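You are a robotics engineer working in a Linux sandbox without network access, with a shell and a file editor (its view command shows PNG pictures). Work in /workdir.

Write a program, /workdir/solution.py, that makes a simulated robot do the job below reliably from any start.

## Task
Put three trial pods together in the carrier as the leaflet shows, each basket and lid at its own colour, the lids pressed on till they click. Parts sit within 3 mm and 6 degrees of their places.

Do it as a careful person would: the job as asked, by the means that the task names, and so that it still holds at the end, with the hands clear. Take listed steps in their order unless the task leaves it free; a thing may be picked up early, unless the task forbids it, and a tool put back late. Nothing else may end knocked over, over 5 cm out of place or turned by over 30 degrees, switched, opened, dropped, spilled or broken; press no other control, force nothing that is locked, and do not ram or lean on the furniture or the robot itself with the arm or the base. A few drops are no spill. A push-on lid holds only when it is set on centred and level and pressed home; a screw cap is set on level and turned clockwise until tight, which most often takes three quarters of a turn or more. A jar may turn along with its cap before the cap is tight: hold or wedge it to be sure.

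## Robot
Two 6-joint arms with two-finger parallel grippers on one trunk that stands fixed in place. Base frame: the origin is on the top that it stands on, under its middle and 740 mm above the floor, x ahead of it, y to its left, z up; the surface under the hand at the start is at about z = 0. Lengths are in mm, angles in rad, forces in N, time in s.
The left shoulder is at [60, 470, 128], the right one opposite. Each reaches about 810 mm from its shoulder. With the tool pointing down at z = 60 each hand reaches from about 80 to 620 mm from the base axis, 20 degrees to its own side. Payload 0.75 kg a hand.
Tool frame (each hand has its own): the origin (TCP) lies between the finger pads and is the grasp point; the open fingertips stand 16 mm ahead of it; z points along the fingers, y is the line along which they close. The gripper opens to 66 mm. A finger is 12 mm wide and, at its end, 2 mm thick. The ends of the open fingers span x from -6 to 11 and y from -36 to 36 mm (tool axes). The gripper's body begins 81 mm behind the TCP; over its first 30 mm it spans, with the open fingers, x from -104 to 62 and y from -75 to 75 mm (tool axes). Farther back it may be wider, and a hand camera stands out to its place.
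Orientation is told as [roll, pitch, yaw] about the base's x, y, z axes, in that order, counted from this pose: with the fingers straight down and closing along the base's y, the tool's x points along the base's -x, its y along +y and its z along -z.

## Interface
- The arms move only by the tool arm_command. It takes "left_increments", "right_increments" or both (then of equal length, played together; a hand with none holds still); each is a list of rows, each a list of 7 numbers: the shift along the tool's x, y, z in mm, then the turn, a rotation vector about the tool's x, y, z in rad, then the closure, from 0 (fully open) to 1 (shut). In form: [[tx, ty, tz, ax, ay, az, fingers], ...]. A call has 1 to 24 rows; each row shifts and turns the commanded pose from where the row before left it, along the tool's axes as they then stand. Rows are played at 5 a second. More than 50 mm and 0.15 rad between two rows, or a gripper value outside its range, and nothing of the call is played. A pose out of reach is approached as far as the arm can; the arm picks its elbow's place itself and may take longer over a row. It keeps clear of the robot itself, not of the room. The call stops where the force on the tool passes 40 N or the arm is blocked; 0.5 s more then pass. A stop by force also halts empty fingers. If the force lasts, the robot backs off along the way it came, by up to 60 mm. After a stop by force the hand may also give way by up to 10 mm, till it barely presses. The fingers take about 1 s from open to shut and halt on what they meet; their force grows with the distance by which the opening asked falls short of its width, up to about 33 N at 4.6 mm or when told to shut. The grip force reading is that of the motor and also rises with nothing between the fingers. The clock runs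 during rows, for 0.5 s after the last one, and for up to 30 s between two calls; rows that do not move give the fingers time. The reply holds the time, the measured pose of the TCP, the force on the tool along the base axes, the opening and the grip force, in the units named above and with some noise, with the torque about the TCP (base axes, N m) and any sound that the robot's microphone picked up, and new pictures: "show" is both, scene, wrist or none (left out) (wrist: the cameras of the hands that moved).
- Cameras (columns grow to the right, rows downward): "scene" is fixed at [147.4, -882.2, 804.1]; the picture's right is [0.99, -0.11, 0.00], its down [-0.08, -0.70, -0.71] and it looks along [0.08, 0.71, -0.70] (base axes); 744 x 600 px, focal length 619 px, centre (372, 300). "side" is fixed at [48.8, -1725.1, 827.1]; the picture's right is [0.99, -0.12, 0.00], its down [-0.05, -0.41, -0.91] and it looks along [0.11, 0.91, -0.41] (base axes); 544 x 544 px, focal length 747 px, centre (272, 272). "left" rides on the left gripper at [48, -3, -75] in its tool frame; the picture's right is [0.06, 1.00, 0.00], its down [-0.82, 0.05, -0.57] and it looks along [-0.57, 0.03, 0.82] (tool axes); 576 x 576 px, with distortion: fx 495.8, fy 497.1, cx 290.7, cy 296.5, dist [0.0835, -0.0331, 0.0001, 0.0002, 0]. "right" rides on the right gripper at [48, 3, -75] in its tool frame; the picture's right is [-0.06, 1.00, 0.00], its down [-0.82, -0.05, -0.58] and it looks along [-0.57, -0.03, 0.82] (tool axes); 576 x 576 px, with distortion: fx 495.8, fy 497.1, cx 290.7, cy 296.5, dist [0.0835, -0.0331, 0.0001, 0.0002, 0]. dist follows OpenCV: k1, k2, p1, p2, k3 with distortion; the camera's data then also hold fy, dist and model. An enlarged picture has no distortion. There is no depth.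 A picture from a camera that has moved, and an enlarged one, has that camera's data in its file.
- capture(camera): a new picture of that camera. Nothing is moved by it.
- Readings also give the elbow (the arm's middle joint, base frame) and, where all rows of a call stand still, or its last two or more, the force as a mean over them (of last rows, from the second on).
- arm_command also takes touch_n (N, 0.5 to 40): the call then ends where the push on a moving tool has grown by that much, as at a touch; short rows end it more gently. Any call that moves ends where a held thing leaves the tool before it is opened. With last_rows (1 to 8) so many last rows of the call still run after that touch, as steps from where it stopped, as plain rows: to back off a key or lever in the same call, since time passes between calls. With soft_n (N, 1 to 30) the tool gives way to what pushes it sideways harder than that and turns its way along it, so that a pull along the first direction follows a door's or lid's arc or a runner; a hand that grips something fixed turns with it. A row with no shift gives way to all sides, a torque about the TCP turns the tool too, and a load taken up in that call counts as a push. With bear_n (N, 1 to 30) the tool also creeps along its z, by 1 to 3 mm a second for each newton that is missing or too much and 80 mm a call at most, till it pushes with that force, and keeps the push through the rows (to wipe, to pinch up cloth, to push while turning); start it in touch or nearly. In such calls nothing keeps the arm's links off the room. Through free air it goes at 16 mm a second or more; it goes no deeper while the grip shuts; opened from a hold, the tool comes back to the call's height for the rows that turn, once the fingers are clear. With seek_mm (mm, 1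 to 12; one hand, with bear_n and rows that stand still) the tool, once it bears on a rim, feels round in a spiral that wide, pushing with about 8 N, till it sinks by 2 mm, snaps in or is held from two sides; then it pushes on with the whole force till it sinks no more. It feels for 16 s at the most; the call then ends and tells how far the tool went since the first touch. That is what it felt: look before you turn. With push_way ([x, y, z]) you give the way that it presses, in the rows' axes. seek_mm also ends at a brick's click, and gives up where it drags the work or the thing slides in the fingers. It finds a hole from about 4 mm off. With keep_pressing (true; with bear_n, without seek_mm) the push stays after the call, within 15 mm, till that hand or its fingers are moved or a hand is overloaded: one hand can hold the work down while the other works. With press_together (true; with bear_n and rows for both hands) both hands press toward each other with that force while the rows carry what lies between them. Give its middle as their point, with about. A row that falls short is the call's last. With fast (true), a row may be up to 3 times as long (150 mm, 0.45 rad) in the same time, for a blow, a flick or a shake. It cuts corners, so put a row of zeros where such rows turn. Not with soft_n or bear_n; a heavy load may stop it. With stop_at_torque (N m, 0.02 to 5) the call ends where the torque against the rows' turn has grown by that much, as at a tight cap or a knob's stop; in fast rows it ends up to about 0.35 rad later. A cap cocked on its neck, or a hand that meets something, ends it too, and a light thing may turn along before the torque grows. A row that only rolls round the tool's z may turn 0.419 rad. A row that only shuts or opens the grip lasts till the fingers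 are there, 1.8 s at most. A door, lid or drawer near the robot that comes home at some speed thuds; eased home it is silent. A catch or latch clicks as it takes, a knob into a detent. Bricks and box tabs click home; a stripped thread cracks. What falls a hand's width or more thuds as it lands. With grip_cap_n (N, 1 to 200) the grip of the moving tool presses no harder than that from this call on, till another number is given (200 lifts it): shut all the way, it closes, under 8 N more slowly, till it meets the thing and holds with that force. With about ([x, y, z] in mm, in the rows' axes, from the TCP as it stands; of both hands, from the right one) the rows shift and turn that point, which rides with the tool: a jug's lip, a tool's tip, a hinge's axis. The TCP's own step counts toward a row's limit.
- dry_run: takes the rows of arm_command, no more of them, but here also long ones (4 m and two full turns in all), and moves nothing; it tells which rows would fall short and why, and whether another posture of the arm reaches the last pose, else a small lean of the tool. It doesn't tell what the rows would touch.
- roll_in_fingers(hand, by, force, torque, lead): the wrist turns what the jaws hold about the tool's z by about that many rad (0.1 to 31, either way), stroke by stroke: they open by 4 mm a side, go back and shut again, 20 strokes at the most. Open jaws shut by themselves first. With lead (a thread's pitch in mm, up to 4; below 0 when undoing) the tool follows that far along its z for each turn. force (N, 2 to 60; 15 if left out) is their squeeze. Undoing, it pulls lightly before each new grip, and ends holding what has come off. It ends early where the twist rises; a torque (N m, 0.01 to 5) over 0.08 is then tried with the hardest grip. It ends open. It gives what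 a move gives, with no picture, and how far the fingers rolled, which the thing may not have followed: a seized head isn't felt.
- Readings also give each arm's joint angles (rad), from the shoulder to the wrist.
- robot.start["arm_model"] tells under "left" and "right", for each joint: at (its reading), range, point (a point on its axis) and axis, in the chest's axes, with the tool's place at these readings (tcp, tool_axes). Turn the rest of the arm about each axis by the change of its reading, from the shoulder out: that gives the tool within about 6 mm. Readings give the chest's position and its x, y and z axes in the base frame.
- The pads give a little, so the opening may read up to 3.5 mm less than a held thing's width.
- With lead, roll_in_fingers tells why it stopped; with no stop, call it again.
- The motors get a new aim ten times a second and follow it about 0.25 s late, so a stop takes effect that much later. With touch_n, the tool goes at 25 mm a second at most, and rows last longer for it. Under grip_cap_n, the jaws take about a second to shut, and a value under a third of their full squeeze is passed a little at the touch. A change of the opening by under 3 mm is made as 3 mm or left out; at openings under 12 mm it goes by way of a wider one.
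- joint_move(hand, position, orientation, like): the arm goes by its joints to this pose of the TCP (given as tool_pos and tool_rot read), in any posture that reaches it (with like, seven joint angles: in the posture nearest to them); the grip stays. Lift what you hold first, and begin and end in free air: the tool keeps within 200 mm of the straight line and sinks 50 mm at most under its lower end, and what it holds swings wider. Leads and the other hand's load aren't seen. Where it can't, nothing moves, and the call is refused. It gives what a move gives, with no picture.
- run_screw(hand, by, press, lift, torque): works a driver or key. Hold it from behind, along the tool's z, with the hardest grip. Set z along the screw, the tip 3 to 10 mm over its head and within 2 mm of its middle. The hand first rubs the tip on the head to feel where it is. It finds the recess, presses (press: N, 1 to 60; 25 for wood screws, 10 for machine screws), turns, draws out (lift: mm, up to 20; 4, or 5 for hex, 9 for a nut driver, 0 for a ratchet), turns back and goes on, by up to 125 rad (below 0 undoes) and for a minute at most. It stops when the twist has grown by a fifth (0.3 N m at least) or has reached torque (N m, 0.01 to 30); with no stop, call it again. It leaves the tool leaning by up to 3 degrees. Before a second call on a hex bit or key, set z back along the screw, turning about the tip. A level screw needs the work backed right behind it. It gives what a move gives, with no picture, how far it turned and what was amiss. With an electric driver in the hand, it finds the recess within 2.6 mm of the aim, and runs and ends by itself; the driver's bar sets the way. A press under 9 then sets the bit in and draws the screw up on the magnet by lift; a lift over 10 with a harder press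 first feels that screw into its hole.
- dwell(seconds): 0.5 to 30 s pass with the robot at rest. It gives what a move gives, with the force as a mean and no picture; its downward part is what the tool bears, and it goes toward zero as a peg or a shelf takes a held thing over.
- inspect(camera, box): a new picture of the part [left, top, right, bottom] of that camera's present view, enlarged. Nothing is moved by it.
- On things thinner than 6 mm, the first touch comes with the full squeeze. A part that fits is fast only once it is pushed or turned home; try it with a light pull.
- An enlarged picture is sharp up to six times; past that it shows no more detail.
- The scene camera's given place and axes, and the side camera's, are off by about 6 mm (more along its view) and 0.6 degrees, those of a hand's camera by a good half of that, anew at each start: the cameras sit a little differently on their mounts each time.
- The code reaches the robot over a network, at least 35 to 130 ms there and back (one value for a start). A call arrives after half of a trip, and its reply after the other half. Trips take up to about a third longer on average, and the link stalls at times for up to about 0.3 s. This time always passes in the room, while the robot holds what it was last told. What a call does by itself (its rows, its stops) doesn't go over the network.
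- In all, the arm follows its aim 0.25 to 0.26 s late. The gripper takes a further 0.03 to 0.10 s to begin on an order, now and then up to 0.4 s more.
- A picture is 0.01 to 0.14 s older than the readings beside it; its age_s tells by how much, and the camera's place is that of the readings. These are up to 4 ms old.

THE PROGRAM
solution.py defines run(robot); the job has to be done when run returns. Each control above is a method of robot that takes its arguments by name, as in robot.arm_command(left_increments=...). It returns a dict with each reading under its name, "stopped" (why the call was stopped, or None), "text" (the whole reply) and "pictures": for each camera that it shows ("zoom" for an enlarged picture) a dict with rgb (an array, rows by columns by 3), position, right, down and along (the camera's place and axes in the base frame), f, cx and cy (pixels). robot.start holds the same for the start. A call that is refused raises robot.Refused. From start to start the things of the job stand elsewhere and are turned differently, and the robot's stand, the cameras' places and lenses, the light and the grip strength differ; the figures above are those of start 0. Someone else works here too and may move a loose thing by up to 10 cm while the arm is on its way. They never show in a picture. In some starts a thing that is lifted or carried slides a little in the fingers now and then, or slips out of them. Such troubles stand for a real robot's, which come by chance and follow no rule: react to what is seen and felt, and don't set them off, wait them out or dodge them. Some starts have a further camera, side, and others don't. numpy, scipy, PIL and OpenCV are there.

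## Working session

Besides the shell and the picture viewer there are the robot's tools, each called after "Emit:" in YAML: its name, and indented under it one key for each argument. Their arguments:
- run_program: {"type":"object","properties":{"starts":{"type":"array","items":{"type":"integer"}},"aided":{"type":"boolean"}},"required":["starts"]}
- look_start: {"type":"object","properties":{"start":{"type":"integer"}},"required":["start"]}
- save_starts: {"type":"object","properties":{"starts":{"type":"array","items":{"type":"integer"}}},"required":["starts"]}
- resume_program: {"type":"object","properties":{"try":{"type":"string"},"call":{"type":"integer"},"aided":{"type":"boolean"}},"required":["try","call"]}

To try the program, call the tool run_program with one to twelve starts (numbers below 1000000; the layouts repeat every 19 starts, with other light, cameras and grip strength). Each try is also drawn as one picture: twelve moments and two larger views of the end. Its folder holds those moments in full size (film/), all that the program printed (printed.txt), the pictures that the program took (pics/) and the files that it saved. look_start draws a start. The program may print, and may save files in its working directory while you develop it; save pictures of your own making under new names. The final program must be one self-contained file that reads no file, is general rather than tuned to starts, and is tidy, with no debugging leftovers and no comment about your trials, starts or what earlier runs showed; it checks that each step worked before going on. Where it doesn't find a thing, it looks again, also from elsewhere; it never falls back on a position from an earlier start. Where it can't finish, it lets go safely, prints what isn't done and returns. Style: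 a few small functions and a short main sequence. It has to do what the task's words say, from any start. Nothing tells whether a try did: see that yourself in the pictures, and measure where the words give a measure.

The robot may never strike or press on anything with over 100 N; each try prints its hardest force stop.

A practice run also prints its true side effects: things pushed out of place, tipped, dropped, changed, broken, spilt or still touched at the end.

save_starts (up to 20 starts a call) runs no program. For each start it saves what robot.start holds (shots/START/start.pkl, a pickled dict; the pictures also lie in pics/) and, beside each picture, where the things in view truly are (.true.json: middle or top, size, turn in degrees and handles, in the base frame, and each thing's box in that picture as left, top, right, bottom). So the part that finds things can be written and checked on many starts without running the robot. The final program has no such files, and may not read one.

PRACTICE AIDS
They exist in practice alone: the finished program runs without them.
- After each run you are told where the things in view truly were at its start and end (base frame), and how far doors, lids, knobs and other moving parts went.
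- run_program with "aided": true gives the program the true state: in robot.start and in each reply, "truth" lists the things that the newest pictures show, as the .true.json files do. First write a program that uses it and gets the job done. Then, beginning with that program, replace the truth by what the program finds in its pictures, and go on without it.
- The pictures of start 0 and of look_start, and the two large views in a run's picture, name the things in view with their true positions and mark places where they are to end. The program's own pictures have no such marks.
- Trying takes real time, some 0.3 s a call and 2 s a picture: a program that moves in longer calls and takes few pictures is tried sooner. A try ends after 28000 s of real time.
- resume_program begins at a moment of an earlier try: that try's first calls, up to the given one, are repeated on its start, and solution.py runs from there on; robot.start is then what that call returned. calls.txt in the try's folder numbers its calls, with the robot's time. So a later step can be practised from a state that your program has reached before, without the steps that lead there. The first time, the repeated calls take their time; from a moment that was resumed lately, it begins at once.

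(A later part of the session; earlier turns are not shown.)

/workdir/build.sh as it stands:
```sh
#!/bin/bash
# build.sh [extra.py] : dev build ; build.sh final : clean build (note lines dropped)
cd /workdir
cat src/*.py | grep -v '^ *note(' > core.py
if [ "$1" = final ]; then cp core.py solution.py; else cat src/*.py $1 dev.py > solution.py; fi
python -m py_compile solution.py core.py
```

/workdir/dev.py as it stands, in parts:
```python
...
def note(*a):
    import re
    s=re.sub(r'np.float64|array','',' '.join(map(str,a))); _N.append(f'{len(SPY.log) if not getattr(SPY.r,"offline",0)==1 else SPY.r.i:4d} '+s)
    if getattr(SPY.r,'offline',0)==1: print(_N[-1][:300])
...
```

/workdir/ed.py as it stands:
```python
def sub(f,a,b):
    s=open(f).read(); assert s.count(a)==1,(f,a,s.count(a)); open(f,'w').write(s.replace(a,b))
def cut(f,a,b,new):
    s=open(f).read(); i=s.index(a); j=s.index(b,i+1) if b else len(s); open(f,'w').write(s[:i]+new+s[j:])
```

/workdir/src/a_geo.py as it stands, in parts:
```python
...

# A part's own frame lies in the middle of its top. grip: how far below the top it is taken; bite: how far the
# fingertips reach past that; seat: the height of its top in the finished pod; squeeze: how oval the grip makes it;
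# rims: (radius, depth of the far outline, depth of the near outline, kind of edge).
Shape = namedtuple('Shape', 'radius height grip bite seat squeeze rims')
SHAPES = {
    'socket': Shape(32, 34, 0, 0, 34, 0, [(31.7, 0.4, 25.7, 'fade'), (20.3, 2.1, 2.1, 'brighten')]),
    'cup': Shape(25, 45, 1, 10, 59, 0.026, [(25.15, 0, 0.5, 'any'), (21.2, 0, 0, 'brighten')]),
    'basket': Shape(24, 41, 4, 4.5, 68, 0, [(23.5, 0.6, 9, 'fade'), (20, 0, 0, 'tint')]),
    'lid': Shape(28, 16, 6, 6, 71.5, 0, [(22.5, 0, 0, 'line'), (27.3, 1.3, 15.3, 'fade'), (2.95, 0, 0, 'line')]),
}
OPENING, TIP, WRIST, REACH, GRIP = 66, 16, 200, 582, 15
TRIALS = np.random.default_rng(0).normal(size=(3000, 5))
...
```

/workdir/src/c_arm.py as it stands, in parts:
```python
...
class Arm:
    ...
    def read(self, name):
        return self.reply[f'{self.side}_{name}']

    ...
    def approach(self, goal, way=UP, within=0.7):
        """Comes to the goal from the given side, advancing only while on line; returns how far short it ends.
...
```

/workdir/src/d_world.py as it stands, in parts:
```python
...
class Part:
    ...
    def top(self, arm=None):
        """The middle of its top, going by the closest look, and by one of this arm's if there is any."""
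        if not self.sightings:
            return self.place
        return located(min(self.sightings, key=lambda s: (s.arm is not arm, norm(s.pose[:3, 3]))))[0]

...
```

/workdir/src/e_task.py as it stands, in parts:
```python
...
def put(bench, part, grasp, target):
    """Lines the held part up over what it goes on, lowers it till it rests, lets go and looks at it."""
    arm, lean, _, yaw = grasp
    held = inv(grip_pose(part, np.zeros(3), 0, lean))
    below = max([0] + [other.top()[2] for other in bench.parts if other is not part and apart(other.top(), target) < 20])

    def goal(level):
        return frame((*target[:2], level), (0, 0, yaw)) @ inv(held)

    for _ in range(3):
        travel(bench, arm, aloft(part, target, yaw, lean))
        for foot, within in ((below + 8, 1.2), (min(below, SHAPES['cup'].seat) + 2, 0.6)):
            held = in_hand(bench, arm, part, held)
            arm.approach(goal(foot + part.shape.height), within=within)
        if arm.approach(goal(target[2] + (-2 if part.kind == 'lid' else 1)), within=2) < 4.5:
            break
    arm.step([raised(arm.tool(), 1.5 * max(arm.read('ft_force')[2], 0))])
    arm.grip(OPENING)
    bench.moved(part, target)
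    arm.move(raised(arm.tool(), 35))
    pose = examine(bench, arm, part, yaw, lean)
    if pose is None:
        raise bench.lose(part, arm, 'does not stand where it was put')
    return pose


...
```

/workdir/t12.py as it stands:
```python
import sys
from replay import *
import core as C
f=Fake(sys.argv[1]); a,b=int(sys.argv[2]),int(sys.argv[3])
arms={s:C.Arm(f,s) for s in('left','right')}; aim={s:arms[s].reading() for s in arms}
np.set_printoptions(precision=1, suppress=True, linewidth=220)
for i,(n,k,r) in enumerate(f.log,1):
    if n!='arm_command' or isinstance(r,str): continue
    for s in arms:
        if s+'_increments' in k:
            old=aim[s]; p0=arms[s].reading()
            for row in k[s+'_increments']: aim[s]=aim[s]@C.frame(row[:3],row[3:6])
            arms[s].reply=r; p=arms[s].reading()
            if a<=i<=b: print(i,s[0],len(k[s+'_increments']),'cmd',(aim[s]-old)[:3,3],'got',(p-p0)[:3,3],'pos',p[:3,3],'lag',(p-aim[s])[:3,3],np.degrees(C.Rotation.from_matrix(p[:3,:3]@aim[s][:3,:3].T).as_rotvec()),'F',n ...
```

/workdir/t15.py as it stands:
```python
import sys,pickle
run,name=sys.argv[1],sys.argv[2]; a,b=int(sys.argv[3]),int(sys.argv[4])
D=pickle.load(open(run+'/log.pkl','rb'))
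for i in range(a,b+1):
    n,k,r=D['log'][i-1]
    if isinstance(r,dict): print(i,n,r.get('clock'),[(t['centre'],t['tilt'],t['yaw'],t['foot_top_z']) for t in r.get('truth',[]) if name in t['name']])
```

```bash
cd /workdir && awk '$1>=50 && $1<=92' runs/021_start210/notes.txt | cut -c1-170; python t12.py runs/021_start210 76 90 | cut -c1-200;  python t15.py runs/021_start210 'cup' 76 90 | cut -c1-200; awk '$1>=50 && $1<=86' runs/021_start212/notes.txt | cut -c1-170; python t12.py runs/021_start212 72 84 | cut -c1-200
```

```text
  50   look blue socket 90 (([ 309.2, -191.5,   34. ]), (34.7), ([0.8, 0.9]), (0.85))
  55   look empty cup 70 (([409.7, 103.3,  45. ]), (44.7), ([-0.2, -0.2]), (0.83))
  58   look empty cup 30 (([409.6, 103.4,  45. ]), (45.0), ([-0.3, -0.1]), (0.8))
  63    approach 5 left 0.1 [1.1 0.4 0.7] push 0.3 2
  64   grip 47.3
  69   held [-1.7 -0.6 -0.3] [-0.9 -0.2  0. ] 0.71 47.1
  74    approach 5 left 0.2 [0.3 0.5 0. ] push 1.8 3.3
  75   held [-0.3 -0.   0.1] [0.  0.1 0. ] 0.76 47.1
  80    approach 5 left -1.2 [0.4 0.6 0. ] push 2.0 2
  85    approach 5 left -0.6 [-0.5  0.3  0. ] push 6.3 2.4
  90   look empty cup 70 (([ 308.1, -192. ,   59. ]), (59.5), ([-0.2, -0.1]), (0.85))
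  90   off [-1.  -1.2  0. ]
  90 ck cup brown dry 2
76 r 4 cmd [-0.1 -0.3 -3.5] got [-0.5 -0.7 -3.5] pos [ 311.6 -189.    90.9] lag [2.1 0.2 5.5] [ 0.9 -0.4  0.1] F [ 1.5 -0.7  1.8] 47.1  
77 r 4 cmd [ 0.2  0.3 -2.9] got [-0.7  0.1 -4.2] pos [ 310.9 -188.9   86.7] lag [1.2 0.1 4.2] [ 0.6 -0.2 -0.1] F [-0.4 -0.6  1. ] 47.1  
78 r 4 cmd [0.7 0.2 0. ] got [-0.2 -0.1 -0.2] pos [ 310.7 -189.    86.5] lag [ 0.3 -0.2  4. ] [ 0.3 -0.  -0.2] F [-0.8 -0.1  0.1] 47.1  
79 r 4 cmd [0.9 0.3 0. ] got [1.9 1.  0.6] pos [ 312.6 -188.    87.1] lag [1.3 0.5 4.6] [ 0.5 -0.3 -0. ] F [ 0.2 -0.1  1.5] 47.1  
80 r 4 cmd [-0.4 -0.5 -0. ] got [-0.1 -0.1 -0.3] pos [ 312.5 -188.1   86.8] lag [1.5 0.9 4.3] [ 0.6 -0.4  0.1] F [ 0.1 -0.2  2. ] 47.1  
81 r 4 cmd [ -0.4  -0.6 -10.9] got [ -0.5  -0.8 -10.6] pos [ 312.  -188.9   76.2] lag [1.4 0.7 4.5] [ 0.6 -0.6  0.3] F [-0.5 -0.1  2. ] 47.1  
82 r 4 cmd [ 0.2 -0.1 -5.1] got [ 0.6 -0.7 -3.8] pos [ 312.6 -189.6   72.4] lag [1.8 0.1 5.8] [ 0.3 -0.3 -0. ] F [0.3 0.6 1.9] 47.1  
83 r 4 cmd [-0.3  0.5 -3. ] got [ 0.4  1.1 -3.4] pos [ 313.  -188.5   69. ] lag [2.5 0.7 5.4] [ 0.4 -0.3  0.2] F [ 0.1 -0.6  2.4] 47.1  
84 r 4 cmd [-0.4 -0.4 -2. ] got [ 0.1  0.  -0.3] pos [ 313.1 -188.5   68.7] lag [3.  1.1 7.1] [ 0.6 -0.3  0.2] F [-0.6 -0.2  5.2] 47.1  
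85 r 4 cmd [-0.4 -0.5 -1.7] got [-1.2 -0.4 -2.3] pos [ 311.9 -188.9   66.4] lag [2.3 1.2 6.4] [ 1.  -0.4 -0.2] F [-1.  -0.8  6.3] 46.4  
86 r 4 cmd [0.1 0.2 9.4] got [-2.9 -2.4  0.8] pos [ 309.  -191.3   67.2] lag [-0.7 -1.3 -2.2] [ 0.2  0.1 -0.2] F [ 4.8  3.6 -4.8] 46.4  
87 r 3 cmd [0. 0. 0.] got [-1.  -1.9 -0.5] pos [ 308.  -193.2   66.7] lag [-1.7 -3.2 -2.7] [-0.4  0.4 -0.2] F [ 0.6  1.6 -2.9] 66.0  
88 r 5 cmd [-0.3 -0.3 35. ] got [-0.9  0.2 31.9] pos [ 307.1 -193.    98.6] lag [-2.3 -2.8 -5.8] [-0.6  0.5  0.2] F [-0.9  0.1 -2.9] 66.0  
89 r 5 cmd [-24.9 -28.8  22.5] got [-21.7 -25.4  27.7] pos [ 285.4 -218.4  126.3] lag [ 0.9  0.7 -0.6] [0.5 0.1 0.1] F [ 3.6  3.1 -1.1] 66.0  
76 arm_command 113.6 [([239.0, 222.0, 22.0], 0, 174.0, [0.0, 45.0]), ([376.0, 228.0, 22.0], 0, 161.0, [0.0, 45.0]), ([311.0, -189.0, 61.0], 0, -165.0, [39.0, 83.0])]
77 arm_command 115.0 [([239.0, 222.0, 22.0], 0, 174.0, [0.0, 45.0]), ([376.0, 228.0, 22.0], 0, 161.0, [0.0, 45.0]), ([310.0, -189.0, 57.0], 0, -165.0, [34.0, 79.0])]
78 arm_command 116.4 [([239.0, 222.0, 22.0], 0, 174.0, [0.0, 45.0]), ([376.0, 228.0, 22.0], 0, 161.0, [0.0, 45.0]), ([310.0, -189.0, 56.0], 0, -165.0, [34.0, 79.0])]
79 arm_command 117.8 [([239.0, 222.0, 22.0], 0, 174.0, [0.0, 45.0]), ([376.0, 228.0, 22.0], 0, 161.0, [0.0, 45.0]), ([312.0, -188.0, 57.0], 0, -165.0, [35.0, 80.0])]
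80 arm_command 119.1 [([239.0, 222.0, 22.0], 0, 174.0, [0.0, 45.0]), ([376.0, 228.0, 22.0], 0, 161.0, [0.0, 45.0]), ([312.0, -188.0, 57.0], 0, -165.0, [34.0, 79.0])]
81 arm_command 120.5 [([239.0, 222.0, 22.0], 0, 174.0, [0.0, 45.0]), ([376.0, 228.0, 22.0], 0, 161.0, [0.0, 45.0]), ([311.0, -189.0, 46.0], 1, -165.0, [23.0, 70.0])]
82 arm_command 121.9 [([239.0, 222.0, 22.0], 0, 174.0, [0.0, 45.0]), ([376.0, 228.0, 22.0], 0, 161.0, [0.0, 45.0]), ([311.0, -190.0, 43.0], 2, -165.0, [19.0, 66.0])]
83 arm_command 123.2 [([239.0, 222.0, 22.0], 0, 174.0, [0.0, 45.0]), ([376.0, 228.0, 22.0], 0, 161.0, [0.0, 45.0]), ([310.0, -189.0, 39.0], 5, -165.0, [14.0, 65.0])]
84 arm_command 124.6 [([239.0, 222.0, 22.0], 0, 174.0, [0.0, 45.0]), ([376.0, 228.0, 22.0], 0, 161.0, [0.0, 45.0]), ([310.0, -189.0, 39.0], 5, -165.0, [14.0, 64.0])]
85 arm_command 126.0 [([239.0, 222.0, 22.0], 0, 174.0, [0.0, 45.0]), ([376.0, 228.0, 22.0], 0, 161.0, [0.0, 45.0]), ([310.0, -190.0, 37.0], 3, -166.0, [13.0, 61.0])]
86 arm_command 127.4 [([239.0, 222.0, 22.0], 0, 174.0, [0.0, 45.0]), ([376.0, 228.0, 22.0], 0, 161.0, [0.0, 45.0]), ([310.0, -191.0, 38.0], 5, -167.0, [14.0, 63.0])]
87 arm_command 128.9 [([239.0, 222.0, 22.0], 0, 174.0, [0.0, 45.0]), ([376.0, 228.0, 22.0], 0, 161.0, [0.0, 45.0]), ([310.0, -190.0, 36.0], 0, -170.0, [14.0, 59.0])]
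88 arm_command 130.5 [([239.0, 222.0, 22.0], 0, 174.0, [0.0, 45.0]), ([376.0, 228.0, 22.0], 0, 161.0, [0.0, 45.0]), ([310.0, -190.0, 36.0], 0, -170.0, [14.0, 59.0])]
89 arm_command 132.1 [([239.0, 222.0, 22.0], 0, 174.0, [0.0, 45.0]), ([376.0, 228.0, 22.0], 0, 161.0, [0.0, 45.0]), ([310.0, -190.0, 36.0], 0, -170.0, [14.0, 59.0])]
90 capture None [([239.0, 222.0, 22.0], 0, 174.0, [0.0, 45.0]), ([376.0, 228.0, 22.0], 0, 161.0, [0.0, 45.0]), ([310.0, -190.0, 36.0], 0, -170.0, [14.0, 59.0])]
  51   look blue socket 90 (([ 309.1, -139.2,   34. ]), (31.5), ([ 0.7, -1.5]), (0.85))
  55   look empty cup 70 (([379.2, 142.2,  45. ]), (43.0), ([ 0.1, -0.4]), (0.92))
  57   look empty cup 30 (([379.1, 142.3,  45. ]), (43.2), ([ 0.1, -0.4]), (0.84))
  61    approach 4 left 0.1 [ 0.2 -0.9  0.6] push 1.0 2
  62   grip 47.0
  67   held [ 2.9 -0.2 -2.3] [ 0.3  0.3 -0. ] 0.74 47.0
  71    approach 4 left -0.2 [0.6 0.2 0. ] push 1.0 2.7
  72   held [-0.7  0.2  0.3] [-0.3  0.1  0. ] 0.8 47.0
  78    approach 6 left -2.2 [ 0.2 -0.2  0. ] push 1.2 2
  81    approach 3 left 0.3 [-0.6  1.2  0. ] push 1.5 2
73 l 4 cmd [-0.4 -0.7 -3.4] got [-0.4  0.5 -2. ] pos [ 307.2 -135.7   92.6] lag [ 2.4  1.5 -1.2] [ 0.6 -0.8  0.2] F [ 0.4 -1.4  1.9] 47.0  
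74 l 4 cmd [-0.1 -1.1  0. ] got [-0.1  0.  -1.2] pos [ 307.1 -135.7   91.4] lag [ 2.4  2.6 -2.4] [ 0.8 -0.7  0.2] F [-3.2  5.2 -0.6] 47.0  
75 l 4 cmd [-0.  -1.1  0. ] got [ 0.6 -1.4 -1.3] pos [ 307.7 -137.1   90.1] lag [ 3.   2.2 -3.8] [ 1.1 -0.5  0.1] F [-2.5  7.1 -0.8] 47.0  
76 l 4 cmd [-0.4 -0.1 -1.6] got [-1.  -1.8  1. ] pos [ 306.7 -138.9   91.1] lag [ 2.4  0.6 -1.2] [ 0.8 -0.4  0.2] F [ 0.5 -1.7  2.2] 47.0  
77 l 4 cmd [ 0.3  1.2 -0. ] got [ 0.1  0.5 -2.1] pos [ 306.8 -138.4   89. ] lag [ 2.3 -0.1 -3.3] [ 0.7 -0.3  0.2] F [ 0.6 -2.2  1.1] 47.0  
78 l 4 cmd [ 0.2  0.8 -0. ] got [ 0.5  1.  -2.7] pos [ 307.3 -137.4   86.3] lag [ 2.6  0.1 -5.9] [ 0.9 -0.4  0.3] F [ 1.1 -3.5  1.2] 47.0  
79 l 4 cmd [ -0.2  -0.  -10.3] got [-0.3  1.  -6.3] pos [ 307.  -136.4   80. ] lag [ 2.5  1.1 -1.9] [ 0.6 -0.6  0.3] F [ 0.9 -2.3  1. ] 47.0  
80 l 4 cmd [-0.1 -0.7 -6.9] got [-0.8  0.1 -7.9] pos [ 306.2 -136.3   72.1] lag [ 1.8  1.9 -3. ] [ 0.9 -0.7  0.1] F [-1.9  3.7  0.3] 47.0  
81 l 4 cmd [ 0.5 -0.8 -3. ] got [ 0.1  0.2 -4.3] pos [ 306.3 -136.1   67.8] lag [ 1.5  2.9 -4.3] [ 1.3 -0.7  0.1] F [-2.6  4.9  1.5] 46.8  
82 l 4 cmd [0.  0.1 2.2] got [-0.1 -0.2  0. ] pos [ 306.2 -136.3   67.8] lag [ 1.3  2.6 -6.5] [ 1.3 -0.6  0. ] F [-1.9  2.9 -0.3] 46.8  
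83 l 3 cmd [0. 0. 0.] got [ 0.  -0.1  0. ] pos [ 306.2 -136.4   67.8] lag [ 1.3  2.5 -6.5] [ 1.3 -0.6  0. ] F [-1.8  1.5  0.6] 65.9  
84 l 5 cmd [ 0.3  0.8 35. ] got [-0.6  2.4 17.1] pos [ 305.6 -134.    84.9] lag [  0.4   4.1 -24.4] [ 2.6 -0.   0.1] F [ 0.4 -3.1 -1.8] 65.9  
```

```bash
cd /workdir && python - <<'E'
from ed import *
A,B,Cc,D,T='src/a_geo.py','src/b_vis.py','src/c_arm.py','src/d_world.py','src/e_task.py'
cut(A,"# A part's own frame","OPENING, TIP",'''# A part's own frame lies in the middle of its top. grip: how far below the top it is taken; bite: how far the
# fingertips reach past that; seat: the height of its top in the finished pod; release: how far above that it is let
# go; squeeze: how oval the grip makes it; rims: (radius, depth of the far outline, of the near outline, kind of edge).
Shape = namedtuple('Shape', 'radius height grip bite seat release squeeze rims')
SHAPES = {
    'socket': Shape(32, 34, 0, 0, 34, 0, 0, [(31.7, 0.4, 25.7, 'fade'), (20.3, 2.1, 2.1, 'brighten')]),
    'cup': Shape(25, 45, 1, 15, 59, 3, 0.026, [(25.15, 0, 0.5, 'any'), (21.2, 0, 0, 'brighten')]),
    'basket': Shape(24, 41, 4, 9, 68, 6, 0, [(23.5, 0.6, 9, 'fade'), (20, 0, 0, 'tint')]),
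    'lid': Shape(28, 16, 6, 6, 71.5, -2, 0, [(22.5, 0, 0, 'line'), (27.3, 1.3, 15.3, 'fade'), (2.95, 0, 0, 'line')]),
}
''')
sub(T,"if arm.approach(goal(target[2] + (-2 if part.kind == 'lid' else 1)), within=2) < 4.5:","if arm.approach(goal(target[2] + (part.shape.release if below else 0)), within=2) < 4.5:")
sub(T,"1.5 * max(arm.read('ft_force')[2], 0))])","0.5 * max(arm.read('ft_force')[2], 0))])\n    note('  unloaded', arm.read('ft_force'))")
E
./build.sh && echo ok
```

```text
ok
```

Emit:
run_program:
  starts: [213,214,215,216,217,218,219,220,221,222,223,225]
  aided: true

```text
start 213: the program ran to its end; ended at 628 s after 433 calls; force stops 0; side effects: none; picture: runs/022_start213/film.png
truly, at the start (base frame, mm): empty pod cup middle [177.0, 159.0, 22.0], turned 147.0 degrees; teal filter basket middle [304.0, -257.0, 21.0], turned 75.0 degrees; empty pod cup middle [337.0, -55.0, 22.0], turned 141.0 degrees; brown filter basket middle [362.0, -410.0, 21.0], turned -163.0 degrees; empty pod cup middle [285.0, 230.0, 22.0], turned 62.0 degrees; blue filter basket middle [126.0, -242.0, 21.0], turned -176.0 degrees; teal pod lid middle [37.0, -173.0, 8.0], turned 80.0 degrees; brown pod lid middle [116.0, 64.0, 8.0], turned -17.0 degrees; blue pod lid middle [55.0, -96.0, 8.0], turned 5.0 degrees; pod leaflet middle [508.0, -74.0, 133.0], turned -89.0 degrees
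truly, at the end (base frame, mm): empty pod cup middle [260.0, -50.0, 36.0], turned 147.0 degrees; empty pod cup middle [260.0, -140.0, 36.0], turned -166.0 degrees; brown filter basket middle [292.0, -462.0, 21.0], turned 96.0 degrees; empty pod cup middle [260.0, 40.0, 36.0], turned 42.0 degrees; blue filter basket middle [75.0, -346.0, 21.0], turned 135.0 degrees; teal pod lid middle [260.0, 40.0, 62.0], turned 54.0 degrees; brown pod lid middle [116.0, 64.0, 8.0], turned -17.0 degrees; blue pod lid middle [55.0, -96.0, 8.0], turned 5.0 degrees
the right arm stopped: stopped in row 7 (right hand): the held thing left the tool; the commanded pose is now the measured one; trying again
the blue basket is not where it was; trying again
Not done: no basket is to be found for the blue pod
the right arm stopped: stopped in row 7 (right hand): the held thing left the tool; the commanded pose is now the measured one; trying again
the brown basket is not where it was; trying again
Not done: no basket is to be found for the brown pod
Not all done.

start 214: the program ran to its end; ended at 633 s after 457 calls; force stops 0; side effects: none; picture: runs/022_start214/film.png
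truly, at the start (base frame, mm): empty pod cup middle [388.0, 100.0, 22.0], turned 142.0 degrees; teal filter basket middle [465.0, -315.0, 21.0], turned 116.0 degrees; empty pod cup middle [182.0, -89.0, 22.0], turned -80.0 degrees; brown filter basket middle [459.0, -430.0, 21.0], turned -17.0 degrees; empty pod cup middle [304.0, 196.0, 22.0], turned 77.0 degrees; blue filter basket middle [378.0, -356.0, 21.0], turned 35.0 degrees; teal pod lid middle [263.0, -176.0, 8.0], turned -5.0 degrees; brown pod lid middle [290.0, 31.0, 8.0], turned 29.0 degrees; blue pod lid middle [294.0, -58.0, 8.0], turned -20.0 degrees; pod leaflet middle [666.0, -33.0, 133.0], turned -87.0 degrees
truly, at the end (base frame, mm): empty pod cup middle [410.0, -100.0, 36.0], turned 133.0 degrees; teal filter basket middle [410.0, -10.0, 47.0], turned 150.0 degrees; empty pod cup middle [410.0, -190.0, 36.0], turned -116.0 degrees; brown filter basket middle [410.0, -100.0, 47.0], turned 27.0 degrees; empty pod cup middle [410.0, -10.0, 36.0], turned 69.0 degrees; blue filter basket middle [409.0, -190.0, 47.0], turned 54.0 degrees; teal pod lid middle [410.0, -11.0, 63.0], turned -7.0 degrees; brown pod lid middle [410.0, -100.0, 62.0], turned 59.0 degrees; blue pod lid middle [410.0, -190.0, 62.0], turned 8.0 degrees
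All three pods are together.

start 215: the program ran to its end; ended at 641 s after 463 calls; force stops 0; side effects: none; picture: runs/022_start215/film.png
truly, at the start (base frame, mm): empty pod cup middle [402.0, 245.0, 22.0], turned -9.0 degrees; teal filter basket middle [456.0, -266.0, 21.0], turned -177.0 degrees; empty pod cup middle [452.0, 124.0, 22.0], turned -112.0 degrees; brown filter basket middle [389.0, -391.0, 21.0], turned 103.0 degrees; empty pod cup middle [296.0, 290.0, 22.0], turned 37.0 degrees; blue filter basket middle [337.0, -246.0, 21.0], turned 92.0 degrees; teal pod lid middle [135.0, -140.0, 8.0], turned -151.0 degrees; brown pod lid middle [115.0, 111.0, 8.0], turned 165.0 degrees; blue pod lid middle [191.0, -37.0, 8.0], turned -1.0 degrees; pod leaflet middle [624.0, -71.0, 133.0], turned -89.0 degrees
truly, at the end (base frame, mm): empty pod cup middle [360.0, -50.0, 36.0], turned -35.0 degrees; teal filter basket middle [360.0, 41.0, 47.0], turned -136.0 degrees; empty pod cup middle [360.0, -140.0, 36.0], turned -150.0 degrees; brown filter basket middle [360.0, -50.0, 47.0], turned 135.0 degrees; empty pod cup middle [360.0, 40.0, 36.0], turned 25.0 degrees; blue filter basket middle [360.0, -140.0, 47.0], turned 100.0 degrees; teal pod lid middle [360.0, 40.0, 62.0], turned -167.0 degrees; brown pod lid middle [361.0, -50.0, 63.0], turned 135.0 degrees; blue pod lid middle [360.0, -139.0, 63.0], turned -27.0 degrees
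All three pods are together.

start 216: the program ran to its end; ended at 552 s after 411 calls; force stops 0; side effects: none; picture: runs/022_start216/film.png
truly, at the start (base frame, mm): empty pod cup middle [421.0, 208.0, 22.0], turned -39.0 degrees; teal filter basket middle [401.0, -333.0, 21.0], turned 33.0 degrees; empty pod cup middle [234.0, 98.0, 22.0], turned -82.0 degrees; brown filter basket middle [255.0, -443.0, 21.0], turned 18.0 degrees; empty pod cup middle [420.0, 5.0, 22.0], turned -74.0 degrees; blue filter basket middle [315.0, -327.0, 21.0], turned -36.0 degrees; teal pod lid middle [172.0, -165.0, 8.0], turned 73.0 degrees; brown pod lid middle [149.0, 49.0, 8.0], turned -96.0 degrees; blue pod lid middle [154.0, -77.0, 8.0], turned -84.0 degrees; pod leaflet middle [574.0, -125.0, 133.0], turned -90.0 degrees
truly, at the end (base frame, mm): empty pod cup middle [310.0, -11.0, 36.0], turned -63.0 degrees; teal filter basket middle [309.0, -10.0, 47.0], turned 79.0 degrees; empty pod cup middle [310.0, -100.0, 36.0], turned -97.0 degrees; brown filter basket middle [309.0, -100.0, 47.0], turned 69.0 degrees; empty pod cup middle [310.0, -190.0, 36.0], turned -80.0 degrees; blue filter basket middle [310.0, -190.0, 47.0], turned -28.0 degrees; teal pod lid middle [309.0, -11.0, 63.0], turned 66.0 degrees; brown pod lid middle [310.0, -100.0, 63.0], turned -120.0 degrees; blue pod lid middle [310.0, -190.0, 63.0], turned -113.0 degrees
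the blue basket is not where it was; trying again
All three pods are together.

start 217: the program ran to its end; ended at 648 s after 464 calls; force stops 0; side effects: none; picture: runs/022_start217/film.png
truly, at the start (base frame, mm): empty pod cup middle [357.0, 365.0, 22.0], turned -85.0 degrees; teal filter basket middle [480.0, -337.0, 21.0], turned 142.0 degrees; empty pod cup middle [265.0, 165.0, 22.0], turned -31.0 degrees; brown filter basket middle [188.0, -359.0, 21.0], turned 140.0 degrees; empty pod cup middle [176.0, 241.0, 22.0], turned 167.0 degrees; blue filter basket middle [339.0, -300.0, 21.0], turned 29.0 degrees; teal pod lid middle [80.0, -107.0, 8.0], turned -77.0 degrees; brown pod lid middle [82.0, 89.0, 8.0], turned -28.0 degrees; blue pod lid middle [150.0, -20.0, 8.0], turned -12.0 degrees
truly, at the end (base frame, mm): empty pod cup middle [311.0, 40.0, 36.0], turned -119.0 degrees; teal filter basket middle [312.0, 40.0, 47.0], turned -179.0 degrees; empty pod cup middle [310.0, -140.0, 36.0], turned -52.0 degrees; brown filter basket middle [310.0, -49.0, 47.0], turned 160.0 degrees; empty pod cup middle [310.0, -50.0, 36.0], turned 163.0 degrees; blue filter basket middle [311.0, -140.0, 47.0], turned 50.0 degrees; teal pod lid middle [311.0, 40.0, 62.0], turned -94.0 degrees; brown pod lid middle [310.0, -50.0, 63.0], turned -57.0 degrees; blue pod lid middle [310.0, -140.0, 62.0], turned -37.0 degrees
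the teal basket is not where it was; trying again
All three pods are together.

start 218: the program ran to its end; ended at 644 s after 453 calls; force stops 0; side effects: none; picture: runs/022_start218/film.png
truly, at the start (base frame, mm): empty pod cup middle [451.0, 291.0, 22.0], turned -127.0 degrees; teal filter basket middle [506.0, -266.0, 21.0], turned 7.0 degrees; empty pod cup middle [490.0, 5.0, 22.0], turned -28.0 degrees; brown filter basket middle [483.0, -369.0, 21.0], turned 130.0 degrees; empty pod cup middle [342.0, 220.0, 22.0], turned -82.0 degrees; blue filter basket middle [347.0, -379.0, 21.0], turned 96.0 degrees; teal pod lid middle [213.0, -193.0, 8.0], turned -39.0 degrees; brown pod lid middle [222.0, 69.0, 8.0], turned 2.0 degrees; blue pod lid middle [241.0, -93.0, 8.0], turned 128.0 degrees; pod leaflet middle [676.0, -100.0, 133.0], turned -90.0 degrees
truly, at the end (base frame, mm): empty pod cup middle [409.0, -10.0, 36.0], turned -149.0 degrees; teal filter basket middle [409.0, -10.0, 47.0], turned 40.0 degrees; empty pod cup middle [410.0, -190.0, 36.0], turned -34.0 degrees; brown filter basket middle [409.0, -100.0, 47.0], turned 161.0 degrees; empty pod cup middle [410.0, -100.0, 36.0], turned -98.0 degrees; blue filter basket middle [410.0, -191.0, 47.0], turned 115.0 degrees; teal pod lid middle [409.0, -10.0, 62.0], turned -44.0 degrees; brown pod lid middle [410.0, -100.0, 62.0], turned -22.0 degrees; blue pod lid middle [410.0, -190.0, 63.0], turned 103.0 degrees
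All three pods are together.

start 219: the program ran to its end; ended at 590 s after 425 calls; force stops 0; side effects: none; picture: runs/022_start219/film.png
truly, at the start (base frame, mm): empty pod cup middle [237.0, 234.0, 22.0], turned -107.0 degrees; teal filter basket middle [404.0, -282.0, 21.0], turned -179.0 degrees; empty pod cup middle [355.0, 173.0, 22.0], turned -27.0 degrees; brown filter basket middle [335.0, -486.0, 21.0], turned 125.0 degrees; empty pod cup middle [177.0, 124.0, 22.0], turned -163.0 degrees; blue filter basket middle [176.0, -345.0, 21.0], turned 169.0 degrees; teal pod lid middle [169.0, -262.0, 8.0], turned 172.0 degrees; brown pod lid middle [111.0, -6.0, 8.0], turned -179.0 degrees; blue pod lid middle [110.0, -181.0, 8.0], turned 176.0 degrees; pod leaflet middle [562.0, -128.0, 133.0], turned -95.0 degrees
truly, at the end (base frame, mm): empty pod cup middle [310.0, -10.0, 36.0], turned -115.0 degrees; teal filter basket middle [311.0, -11.0, 47.0], turned 162.0 degrees; empty pod cup middle [310.0, -100.0, 36.0], turned -50.0 degrees; brown filter basket middle [310.0, -101.0, 47.0], turned -174.0 degrees; empty pod cup middle [310.0, -190.0, 36.0], turned 161.0 degrees; blue filter basket middle [310.0, -190.0, 47.0], turned 170.0 degrees; teal pod lid middle [310.0, -10.0, 62.0], turned 171.0 degrees; brown pod lid middle [310.0, -100.0, 63.0], turned 154.0 degrees; blue pod lid middle [310.0, -190.0, 63.0], turned 145.0 degrees
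All three pods are together.

start 220: the program ran to its end; ended at 607 s after 440 calls; force stops 0; side effects: none; picture: runs/022_start220/film.png
truly, at the start (base frame, mm): empty pod cup middle [402.0, 316.0, 22.0], turned -119.0 degrees; teal filter basket middle [521.0, -269.0, 21.0], turned -70.0 degrees; empty pod cup middle [506.0, 126.0, 22.0], turned -68.0 degrees; brown filter basket middle [449.0, -336.0, 21.0], turned 91.0 degrees; empty pod cup middle [512.0, -122.0, 22.0], turned -59.0 degrees; blue filter basket middle [343.0, -472.0, 21.0], turned 122.0 degrees; teal pod lid middle [197.0, -257.0, 8.0], turned 106.0 degrees; brown pod lid middle [219.0, -68.0, 8.0], turned 113.0 degrees; blue pod lid middle [217.0, -171.0, 8.0], turned -94.0 degrees; pod leaflet middle [671.0, -80.0, 133.0], turned -92.0 degrees
truly, at the end (base frame, mm): empty pod cup middle [410.0, -9.0, 36.0], turned -150.0 degrees; teal filter basket middle [410.0, -9.0, 47.0], turned -54.0 degrees; empty pod cup middle [410.0, -100.0, 36.0], turned -89.0 degrees; brown filter basket middle [410.0, -99.0, 47.0], turned 121.0 degrees; empty pod cup middle [410.0, -190.0, 36.0], turned -62.0 degrees; blue filter basket middle [411.0, -190.0, 47.0], turned 173.0 degrees; teal pod lid middle [410.0, -9.0, 62.0], turned 102.0 degrees; brown pod lid middle [410.0, -100.0, 63.0], turned 91.0 degrees; blue pod lid middle [410.0, -190.0, 62.0], turned -118.0 degrees
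All three pods are together.

start 221: the program ran to its end; ended at 652 s after 477 calls; force stops 0; side effects: none; picture: runs/022_start221/film.png
truly, at the start (base frame, mm): empty pod cup middle [275.0, 133.0, 22.0], turned -78.0 degrees; teal filter basket middle [451.0, -286.0, 21.0], turned -9.0 degrees; empty pod cup middle [545.0, 97.0, 22.0], turned -33.0 degrees; brown filter basket middle [406.0, -380.0, 21.0], turned 124.0 degrees; empty pod cup middle [392.0, 275.0, 22.0], turned 3.0 degrees; blue filter basket middle [294.0, -308.0, 21.0], turned 6.0 degrees; teal pod lid middle [221.0, -101.0, 8.0], turned 113.0 degrees; brown pod lid middle [167.0, 5.0, 8.0], turned 161.0 degrees; blue pod lid middle [260.0, 14.0, 8.0], turned -11.0 degrees; pod leaflet middle [625.0, -211.0, 133.0], turned -80.0 degrees
truly, at the end (base frame, mm): empty pod cup middle [410.0, -190.0, 36.0], turned -112.0 degrees; teal filter basket middle [410.0, -10.0, 47.0], turned 17.0 degrees; empty pod cup middle [410.0, -99.0, 36.0], turned -90.0 degrees; brown filter basket middle [411.0, -99.0, 47.0], turned 153.0 degrees; empty pod cup middle [410.0, -10.0, 36.0], turned -21.0 degrees; blue filter basket middle [410.0, -190.0, 47.0], turned 8.0 degrees; teal pod lid middle [410.0, -10.0, 63.0], turned 99.0 degrees; brown pod lid middle [410.0, -99.0, 63.0], turned 129.0 degrees; blue pod lid middle [410.0, -191.0, 63.0], turned -40.0 degrees; pod leaflet middle [625.0, -211.0, 133.0], turned -80.0 degrees
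All three pods are together.

start 222: the program ran to its end; ended at 667 s after 457 calls; force stops 0; side effects: none; picture: runs/022_start222/film.png
truly, at the start (base frame, mm): empty pod cup middle [195.0, 169.0, 22.0], turned -120.0 degrees; teal filter basket middle [380.0, -327.0, 21.0], turned -123.0 degrees; empty pod cup middle [347.0, 362.0, 22.0], turned -125.0 degrees; brown filter basket middle [366.0, -464.0, 21.0], turned 82.0 degrees; empty pod cup middle [335.0, 176.0, 22.0], turned -76.0 degrees; blue filter basket middle [198.0, -309.0, 21.0], turned -104.0 degrees; teal pod lid middle [144.0, -206.0, 8.0], turned 87.0 degrees; brown pod lid middle [166.0, 67.0, 8.0], turned -161.0 degrees; blue pod lid middle [132.0, -81.0, 8.0], turned 88.0 degrees; pod leaflet middle [512.0, 2.0, 133.0], turned -91.0 degrees
truly, at the end (base frame, mm): empty pod cup middle [310.0, -140.0, 36.0], turned -147.0 degrees; teal filter basket middle [310.0, 41.0, 47.0], turned -83.0 degrees; empty pod cup middle [310.0, 40.0, 36.0], turned -166.0 degrees; brown filter basket middle [310.0, -50.0, 47.0], turned 137.0 degrees; empty pod cup middle [310.0, -50.0, 36.0], turned -90.0 degrees; blue filter basket middle [310.0, -140.0, 47.0], turned -98.0 degrees; teal pod lid middle [310.0, 40.0, 62.0], turned 79.0 degrees; brown pod lid middle [310.0, -50.0, 62.0], turned -179.0 degrees; blue pod lid middle [310.0, -140.0, 63.0], turned 62.0 degrees
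All three pods are together.

start 223: the program ran to its end; ended at 593 s after 431 calls; force stops 0; side effects: none; picture: runs/022_start223/film.png
truly, at the start (base frame, mm): empty pod cup middle [519.0, -142.0, 22.0], turned -162.0 degrees; teal filter basket middle [498.0, -304.0, 21.0], turned -76.0 degrees; empty pod cup middle [491.0, 8.0, 22.0], turned 132.0 degrees; brown filter basket middle [375.0, -360.0, 21.0], turned 21.0 degrees; empty pod cup middle [411.0, 168.0, 22.0], turned 148.0 degrees; blue filter basket middle [257.0, -278.0, 21.0], turned -91.0 degrees; teal pod lid middle [178.0, -187.0, 8.0], turned -72.0 degrees; brown pod lid middle [239.0, -13.0, 8.0], turned -49.0 degrees; blue pod lid middle [265.0, -102.0, 8.0], turned 102.0 degrees; pod leaflet middle [666.0, -68.0, 133.0], turned -89.0 degrees
truly, at the end (base frame, mm): empty pod cup middle [410.0, -190.0, 36.0], turned -157.0 degrees; teal filter basket middle [411.0, -10.0, 47.0], turned -44.0 degrees; empty pod cup middle [410.0, -100.0, 36.0], turned 137.0 degrees; brown filter basket middle [410.0, -100.0, 47.0], turned 61.0 degrees; empty pod cup middle [410.0, -10.0, 36.0], turned 136.0 degrees; blue filter basket middle [409.0, -189.0, 47.0], turned -97.0 degrees; teal pod lid middle [410.0, -10.0, 63.0], turned -94.0 degrees; brown pod lid middle [410.0, -100.0, 63.0], turned -71.0 degrees; blue pod lid middle [410.0, -190.0, 62.0], turned 80.0 degrees
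the empty cup is not where it was; trying again
All three pods are together.

start 225: the program ran to its end; ended at 569 s after 414 calls; force stops 0; side effects: none; picture: runs/022_start225/film.png
truly, at the start (base frame, mm): empty pod cup middle [115.0, 52.0, 22.0], turned 43.0 degrees; teal filter basket middle [503.0, -218.0, 21.0], turned 157.0 degrees; empty pod cup middle [447.0, 232.0, 22.0], turned -41.0 degrees; brown filter basket middle [452.0, -291.0, 21.0], turned 177.0 degrees; empty pod cup middle [353.0, 243.0, 22.0], turned 137.0 degrees; blue filter basket middle [322.0, -188.0, 21.0], turned 68.0 degrees; teal pod lid middle [303.0, -281.0, 8.0], turned 163.0 degrees; brown pod lid middle [272.0, -34.0, 8.0], turned -97.0 degrees; blue pod lid middle [164.0, -70.0, 8.0], turned 58.0 degrees; pod leaflet middle [672.0, -65.0, 133.0], turned -89.0 degrees
truly, at the end (base frame, mm): empty pod cup middle [410.0, -90.0, 36.0], turned 5.0 degrees; teal filter basket middle [410.0, 89.0, 47.0], turned -174.0 degrees; empty pod cup middle [410.0, 0.0, 36.0], turned -61.0 degrees; brown filter basket middle [410.0, 0.0, 47.0], turned -153.0 degrees; empty pod cup middle [410.0, 90.0, 36.0], turned 126.0 degrees; blue filter basket middle [410.0, -90.0, 47.0], turned 66.0 degrees; teal pod lid middle [410.0, 91.0, 63.0], turned 166.0 degrees; brown pod lid middle [411.0, 0.0, 63.0], turned -108.0 degrees; blue pod lid middle [410.0, -89.0, 63.0], turned 31.0 degrees
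All three pods are together.
```

```bash
cd /workdir && grep -v search runs/022_start213/notes.txt | awk '$1>=150' | cut -c1-150 | head -70; python scan.py runs/022_start* 2>&1 | cut -c1-170 | head -70; grep -h unloaded runs/022_start21[45]/notes.txt | tr '\n' ';'
```

```text
 150    approach 4 left -0.5 [-0.5 -0.4  0. ] push 1.5 2.5
 151   grip 43.6
 155   held [0.3 0.1 1.6] [ 0.6  0.2 -0. ] 0.84 43.6
 161    approach 6 left 0.5 [-0.3 -0.2  0. ] push 1.7 2
 162   held [-0.1  0.   0.1] [-0.1  0.1 -0. ] 0.88 43.6
 165    approach 3 left -0.9 [0.6 0.3 0. ] push 0.6 2
 169    approach 4 left -1.1 [0.1 0.2 0. ] push 1.7 2
 170   unloaded [-0.2, -1.3, 0.5]
 175   look empty cup 70 (([261.7,  40.7,  59. ]), (59.2), ([-0.5, -0.3]), (0.99))
 175   off [ 0.  -0.7  0. ]
 175 ck basket blue dry 6
 180 plan blue basket [ 128.  -241.3   41. ] -> [ 262.3 -139.6   68. ] right lean 0.0 turns [0. 0.] cost 0.0 dry 2
 184   look blue basket 70 (([ 127.9, -241.3,   41. ]), (41.6), ([0.1, 0.4]), (1.0))
 186   look blue basket 30 (([ 127.7, -241.5,   41. ]), (41.3), ([0. , 0.8]), (1.0))
 190    approach 4 left -0.3 [-0.5  0.6  0. ] push 1.5 2.3
 191   grip 45.8
 192 ## the right arm stopped: stopped in row 7 (right hand): the held thing left the tool; the commanded pose is now the measured one; trying again
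 195 plan blue basket [ 127.7 -241.5   41. ] -> [ 262.1 -139.6   68. ] right lean 0.0 turns [0. 0.] cost 0.0 dry 2
 198   look blue basket 70 False
 198 ## the blue basket is not where it was; trying again
 256 ## Not done: no basket is to be found for the blue pod
 256 ck basket brown dry 10
 259 plan brown basket [ 366.2 -409.5   41. ] -> [261.7 -49.8  68. ] right lean 0.0 turns [0. 0.] cost 0.0 dry 2
 264   look empty cup 70 (([262.1, -50. ,  59. ]), (59.3), ([-0.4, -0.2]), (1.0))
 269   look brown basket 70 (([ 366. , -409.4,   41. ]), (42.3), ([0.2, 0.4]), (0.97))
 271   look brown basket 30 (([ 365.8, -409.3,   41. ]), (42.0), ([0.4, 0.4]), (0.99))
 275    approach 4 left 0.3 [0.3 0.5 0. ] push 2.1 2.3
 276   grip 46.0
 277 ## the right arm stopped: stopped in row 7 (right hand): the held thing left the tool; the commanded pose is now the measured one; trying again
 280 plan brown basket [ 365.8 -409.3   41. ] -> [262.1 -49.9  68. ] right lean 0.0 turns [0. 0.] cost 0.0 dry 2
 283   look brown basket 70 False
 283 ## the brown basket is not where it was; trying again
 333 ## Not done: no basket is to be found for the brown pod
 333 ck basket teal dry 14
 336 plan teal basket [ 307.2 -257.    41. ] -> [262.   40.5  68. ] right lean 0.2 turns [0. 0.] cost 0.6 dry 2
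 341   look empty cup 70 (([262.2,  40.5,  59. ]), (59.1), ([-0.2, -0.2]), (0.97))
 345   look teal basket 70 (([ 307.5, -257.2,   41. ]), (41.8), ([0.3, 0.4]), (0.99))
 347   look teal basket 30 (([ 307.6, -257.1,   41. ]), (41.7), ([0.4, 0.4]), (0.99))
 351    approach 4 left 0.4 [0.3 0.2 0.1] push 1.9 2.4
 352   grip 46.2
 356   held [-0.8  0.1  0.8] [-0.2  0.8 -0. ] 0.88 46.2
 359    approach 3 left 0.5 [-0.7  0.7  0. ] push 0.7 2
 360   held [-0.  0.  0.] [ 0. -0.  0.] 0.92 46.2
 369    approach 9 left -0.1 [-0.6  0.4  0. ] push 1.3 2
 373    approach 4 left -0.3 [ 0.8 -1.6  0. ] push 0.1 2
 374   unloaded [-1.0, -5.0, -0.2]
 379   look teal basket 70 (([262.8,  39.4,  68. ]), (67.9), ([0. , 0.4]), (0.99))
 379   off [ 0.6 -0.9  0. ]
 379 ck lid teal dry 16
 381 plan teal lid [  39.3 -173.2   16. ] -> [262.2  40.2  71.5] right lean 0.0 turns [0. 0.] cost 0.0 dry 2
 385   look teal lid 70 (([  39. , -173.4,   16. ]), (15.8), ([0.2, 0.3]), (0.96))
 387   look teal lid 30 (([  38.9, -173.7,   16. ]), (15.7), ([0.1, 0.4]), (0.98))
 393    approach 6 left 0.0 [-0.2 -0.9  0. ] push 0.3 2.1
 394   grip 54.2
 398   held [ 0.8  0.1 -0.3] [-0.3 -0.2  0. ] 0.93 54.2
 400    approach 2 left 0.1 [0.3 0.8 0. ] push 0.6 2
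 401   held [ 0.1 -0.1  0.1] [0.3 0.6 0. ] 0.9 54.2
 402    approach 1 left 0.5 [-0.  -0.5  0. ] push 0.4 2
 411    approach 9 left 2.2 [0.6 0.8 0. ] push 7.2 2
 412   unloaded [-1.6, -5.9, 2.9]
 416   look teal lid 70 (([262.5,  39.4,  71.5]), (71.8), ([0.3, 0.3]), (0.93))
 416   off [ 0.3 -0.9  0. ]
 422    approach 5 left -0.3 [-0.3  0.4  0. ] push 1.2 2
 423   press 10 [-0.6 -1.5 -3.1] [3.03, 7.51, 8.87] None None
 424   press 17 [-0.9 -2.  -4. ] [2.64, 6.08, 16.81] snap None
 430   look teal lid 70 (([262.5,  39.4,  71.5]), (70.7), ([0.4, 0.3]), (0.94))
 433 ## Not all done.
runs/022_start213 433
      192 ## the right arm stopped: stopped in row 7 (right hand): the held thing left the tool; the commanded pose is now the measured one; trying again
      198 ## the blue basket is not where it was; trying again
      256 ## Not done: no basket is to be found for the blue pod
      277 ## the right arm stopped: stopped in row 7 (right hand): the held thing left the tool; the commanded pose is now the measured one; trying again
      283 ## the brown basket is not where it was; trying again
      333 ## Not done: no basket is to be found for the brown pod
      433 ## Not all done.
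     192 thud stopped in row 7 (right hand): the held thing left the tool; the commanded pose is now the measured one
     192 tilt blue filter basket [75.0, -346.0, 21.0] 180
     277 None stopped in row 7 (right hand): the held thing left the tool; the commanded pose is now the measured one
     277 tilt brown filter basket [292.0, -462.0, 21.0] 180
runs/022_start214 457
     449 force [-0.3, 0.9, 0.1] [0.6, 0.5, 15.2]
runs/022_start215 463
runs/022_start216 411
      192 ## the blue basket is not where it was; trying again
runs/022_start217 464
     cup #1   67   held [-0.9  0.3 -1. ] [-0.3  0.4  0. ] 0.66 45.0
      268 ## the teal basket is not where it was; trying again
runs/022_start218 453
     lid #1  420   held [ 0.4 -0.1 -5.3] [ 0.3 -3.  -0. ] 0.96 54.2
runs/022_start219 425
runs/022_start220 440
runs/022_start221 477
     lid #1  379   held [ 1.5 -0.   3.8] [0.4 0.4 0. ] 0.79 54.0
runs/022_start222 457
     cup #2   75   held [ 0. -0. -0.] [-0.1 -0.  -0. ] 0.5 45.6
runs/022_start223 431
       95 ## the empty cup is not where it was; trying again
runs/022_start225 414
     basket #1  280   held [-0.5  0.1 -1.5] [ 0.1  0.9 -0. ] 0.52 45.9
     basket #2  285   held [ 0.1 -0.  -0. ] [-0.2 -0.   0. ] 0.53 45.9
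      372 plan teal lid [ 305.4 -279.9   16. ] -> [411.9  90.7  71.5] right lean 0.65 turns [0.3 0. ] cost 4.2 dry 3
cup off pct [0.5 1.2 1.5]
basket off pct [0.7 1.1 1.5]
lid off pct [0.7 1.1 1.3]
snap at (array([ 0, 17, 23]), array([20,  9,  5]))
  79   unloaded [0.9, 0.5, 1.9]; 126   unloaded [0.9, -2.0, 2.1]; 173   unloaded [1.4, -1.6, 1.3]; 209   unloaded [-1.4, -1.4, 1.7]; 253   unloaded [-0.8, -0.4, 2.0]; 298   unloaded [-1.5, -1.6, 3.9]; 340   unloaded [-0.4, 0.4, 5.4]; 393   unloaded [2.0, 1.3, 2.7]; 450   unloaded [-1.4, -4.2, 3.5];  74   unloaded [0.2, -1.0, 1.1]; 117   unloaded [-1.8, -1.0, 0.6]; 163   unloaded [-1.1, 0.3, 1.5]; 201   unloaded [1.0, -0.6, 1.2]; 241   unloaded [0.4, -0.6, 0.9]; 277   unloaded [-3.0, -5.3, -0.5]; 326   unloaded [-1.3, -1.7, 0.7]; 362   unloaded [0.2, 0.8, 5.5]; 400   unloaded [-0.8, -0.7, 5.2]; 441   unloaded [-1.3, -2.9, 4.4];
```

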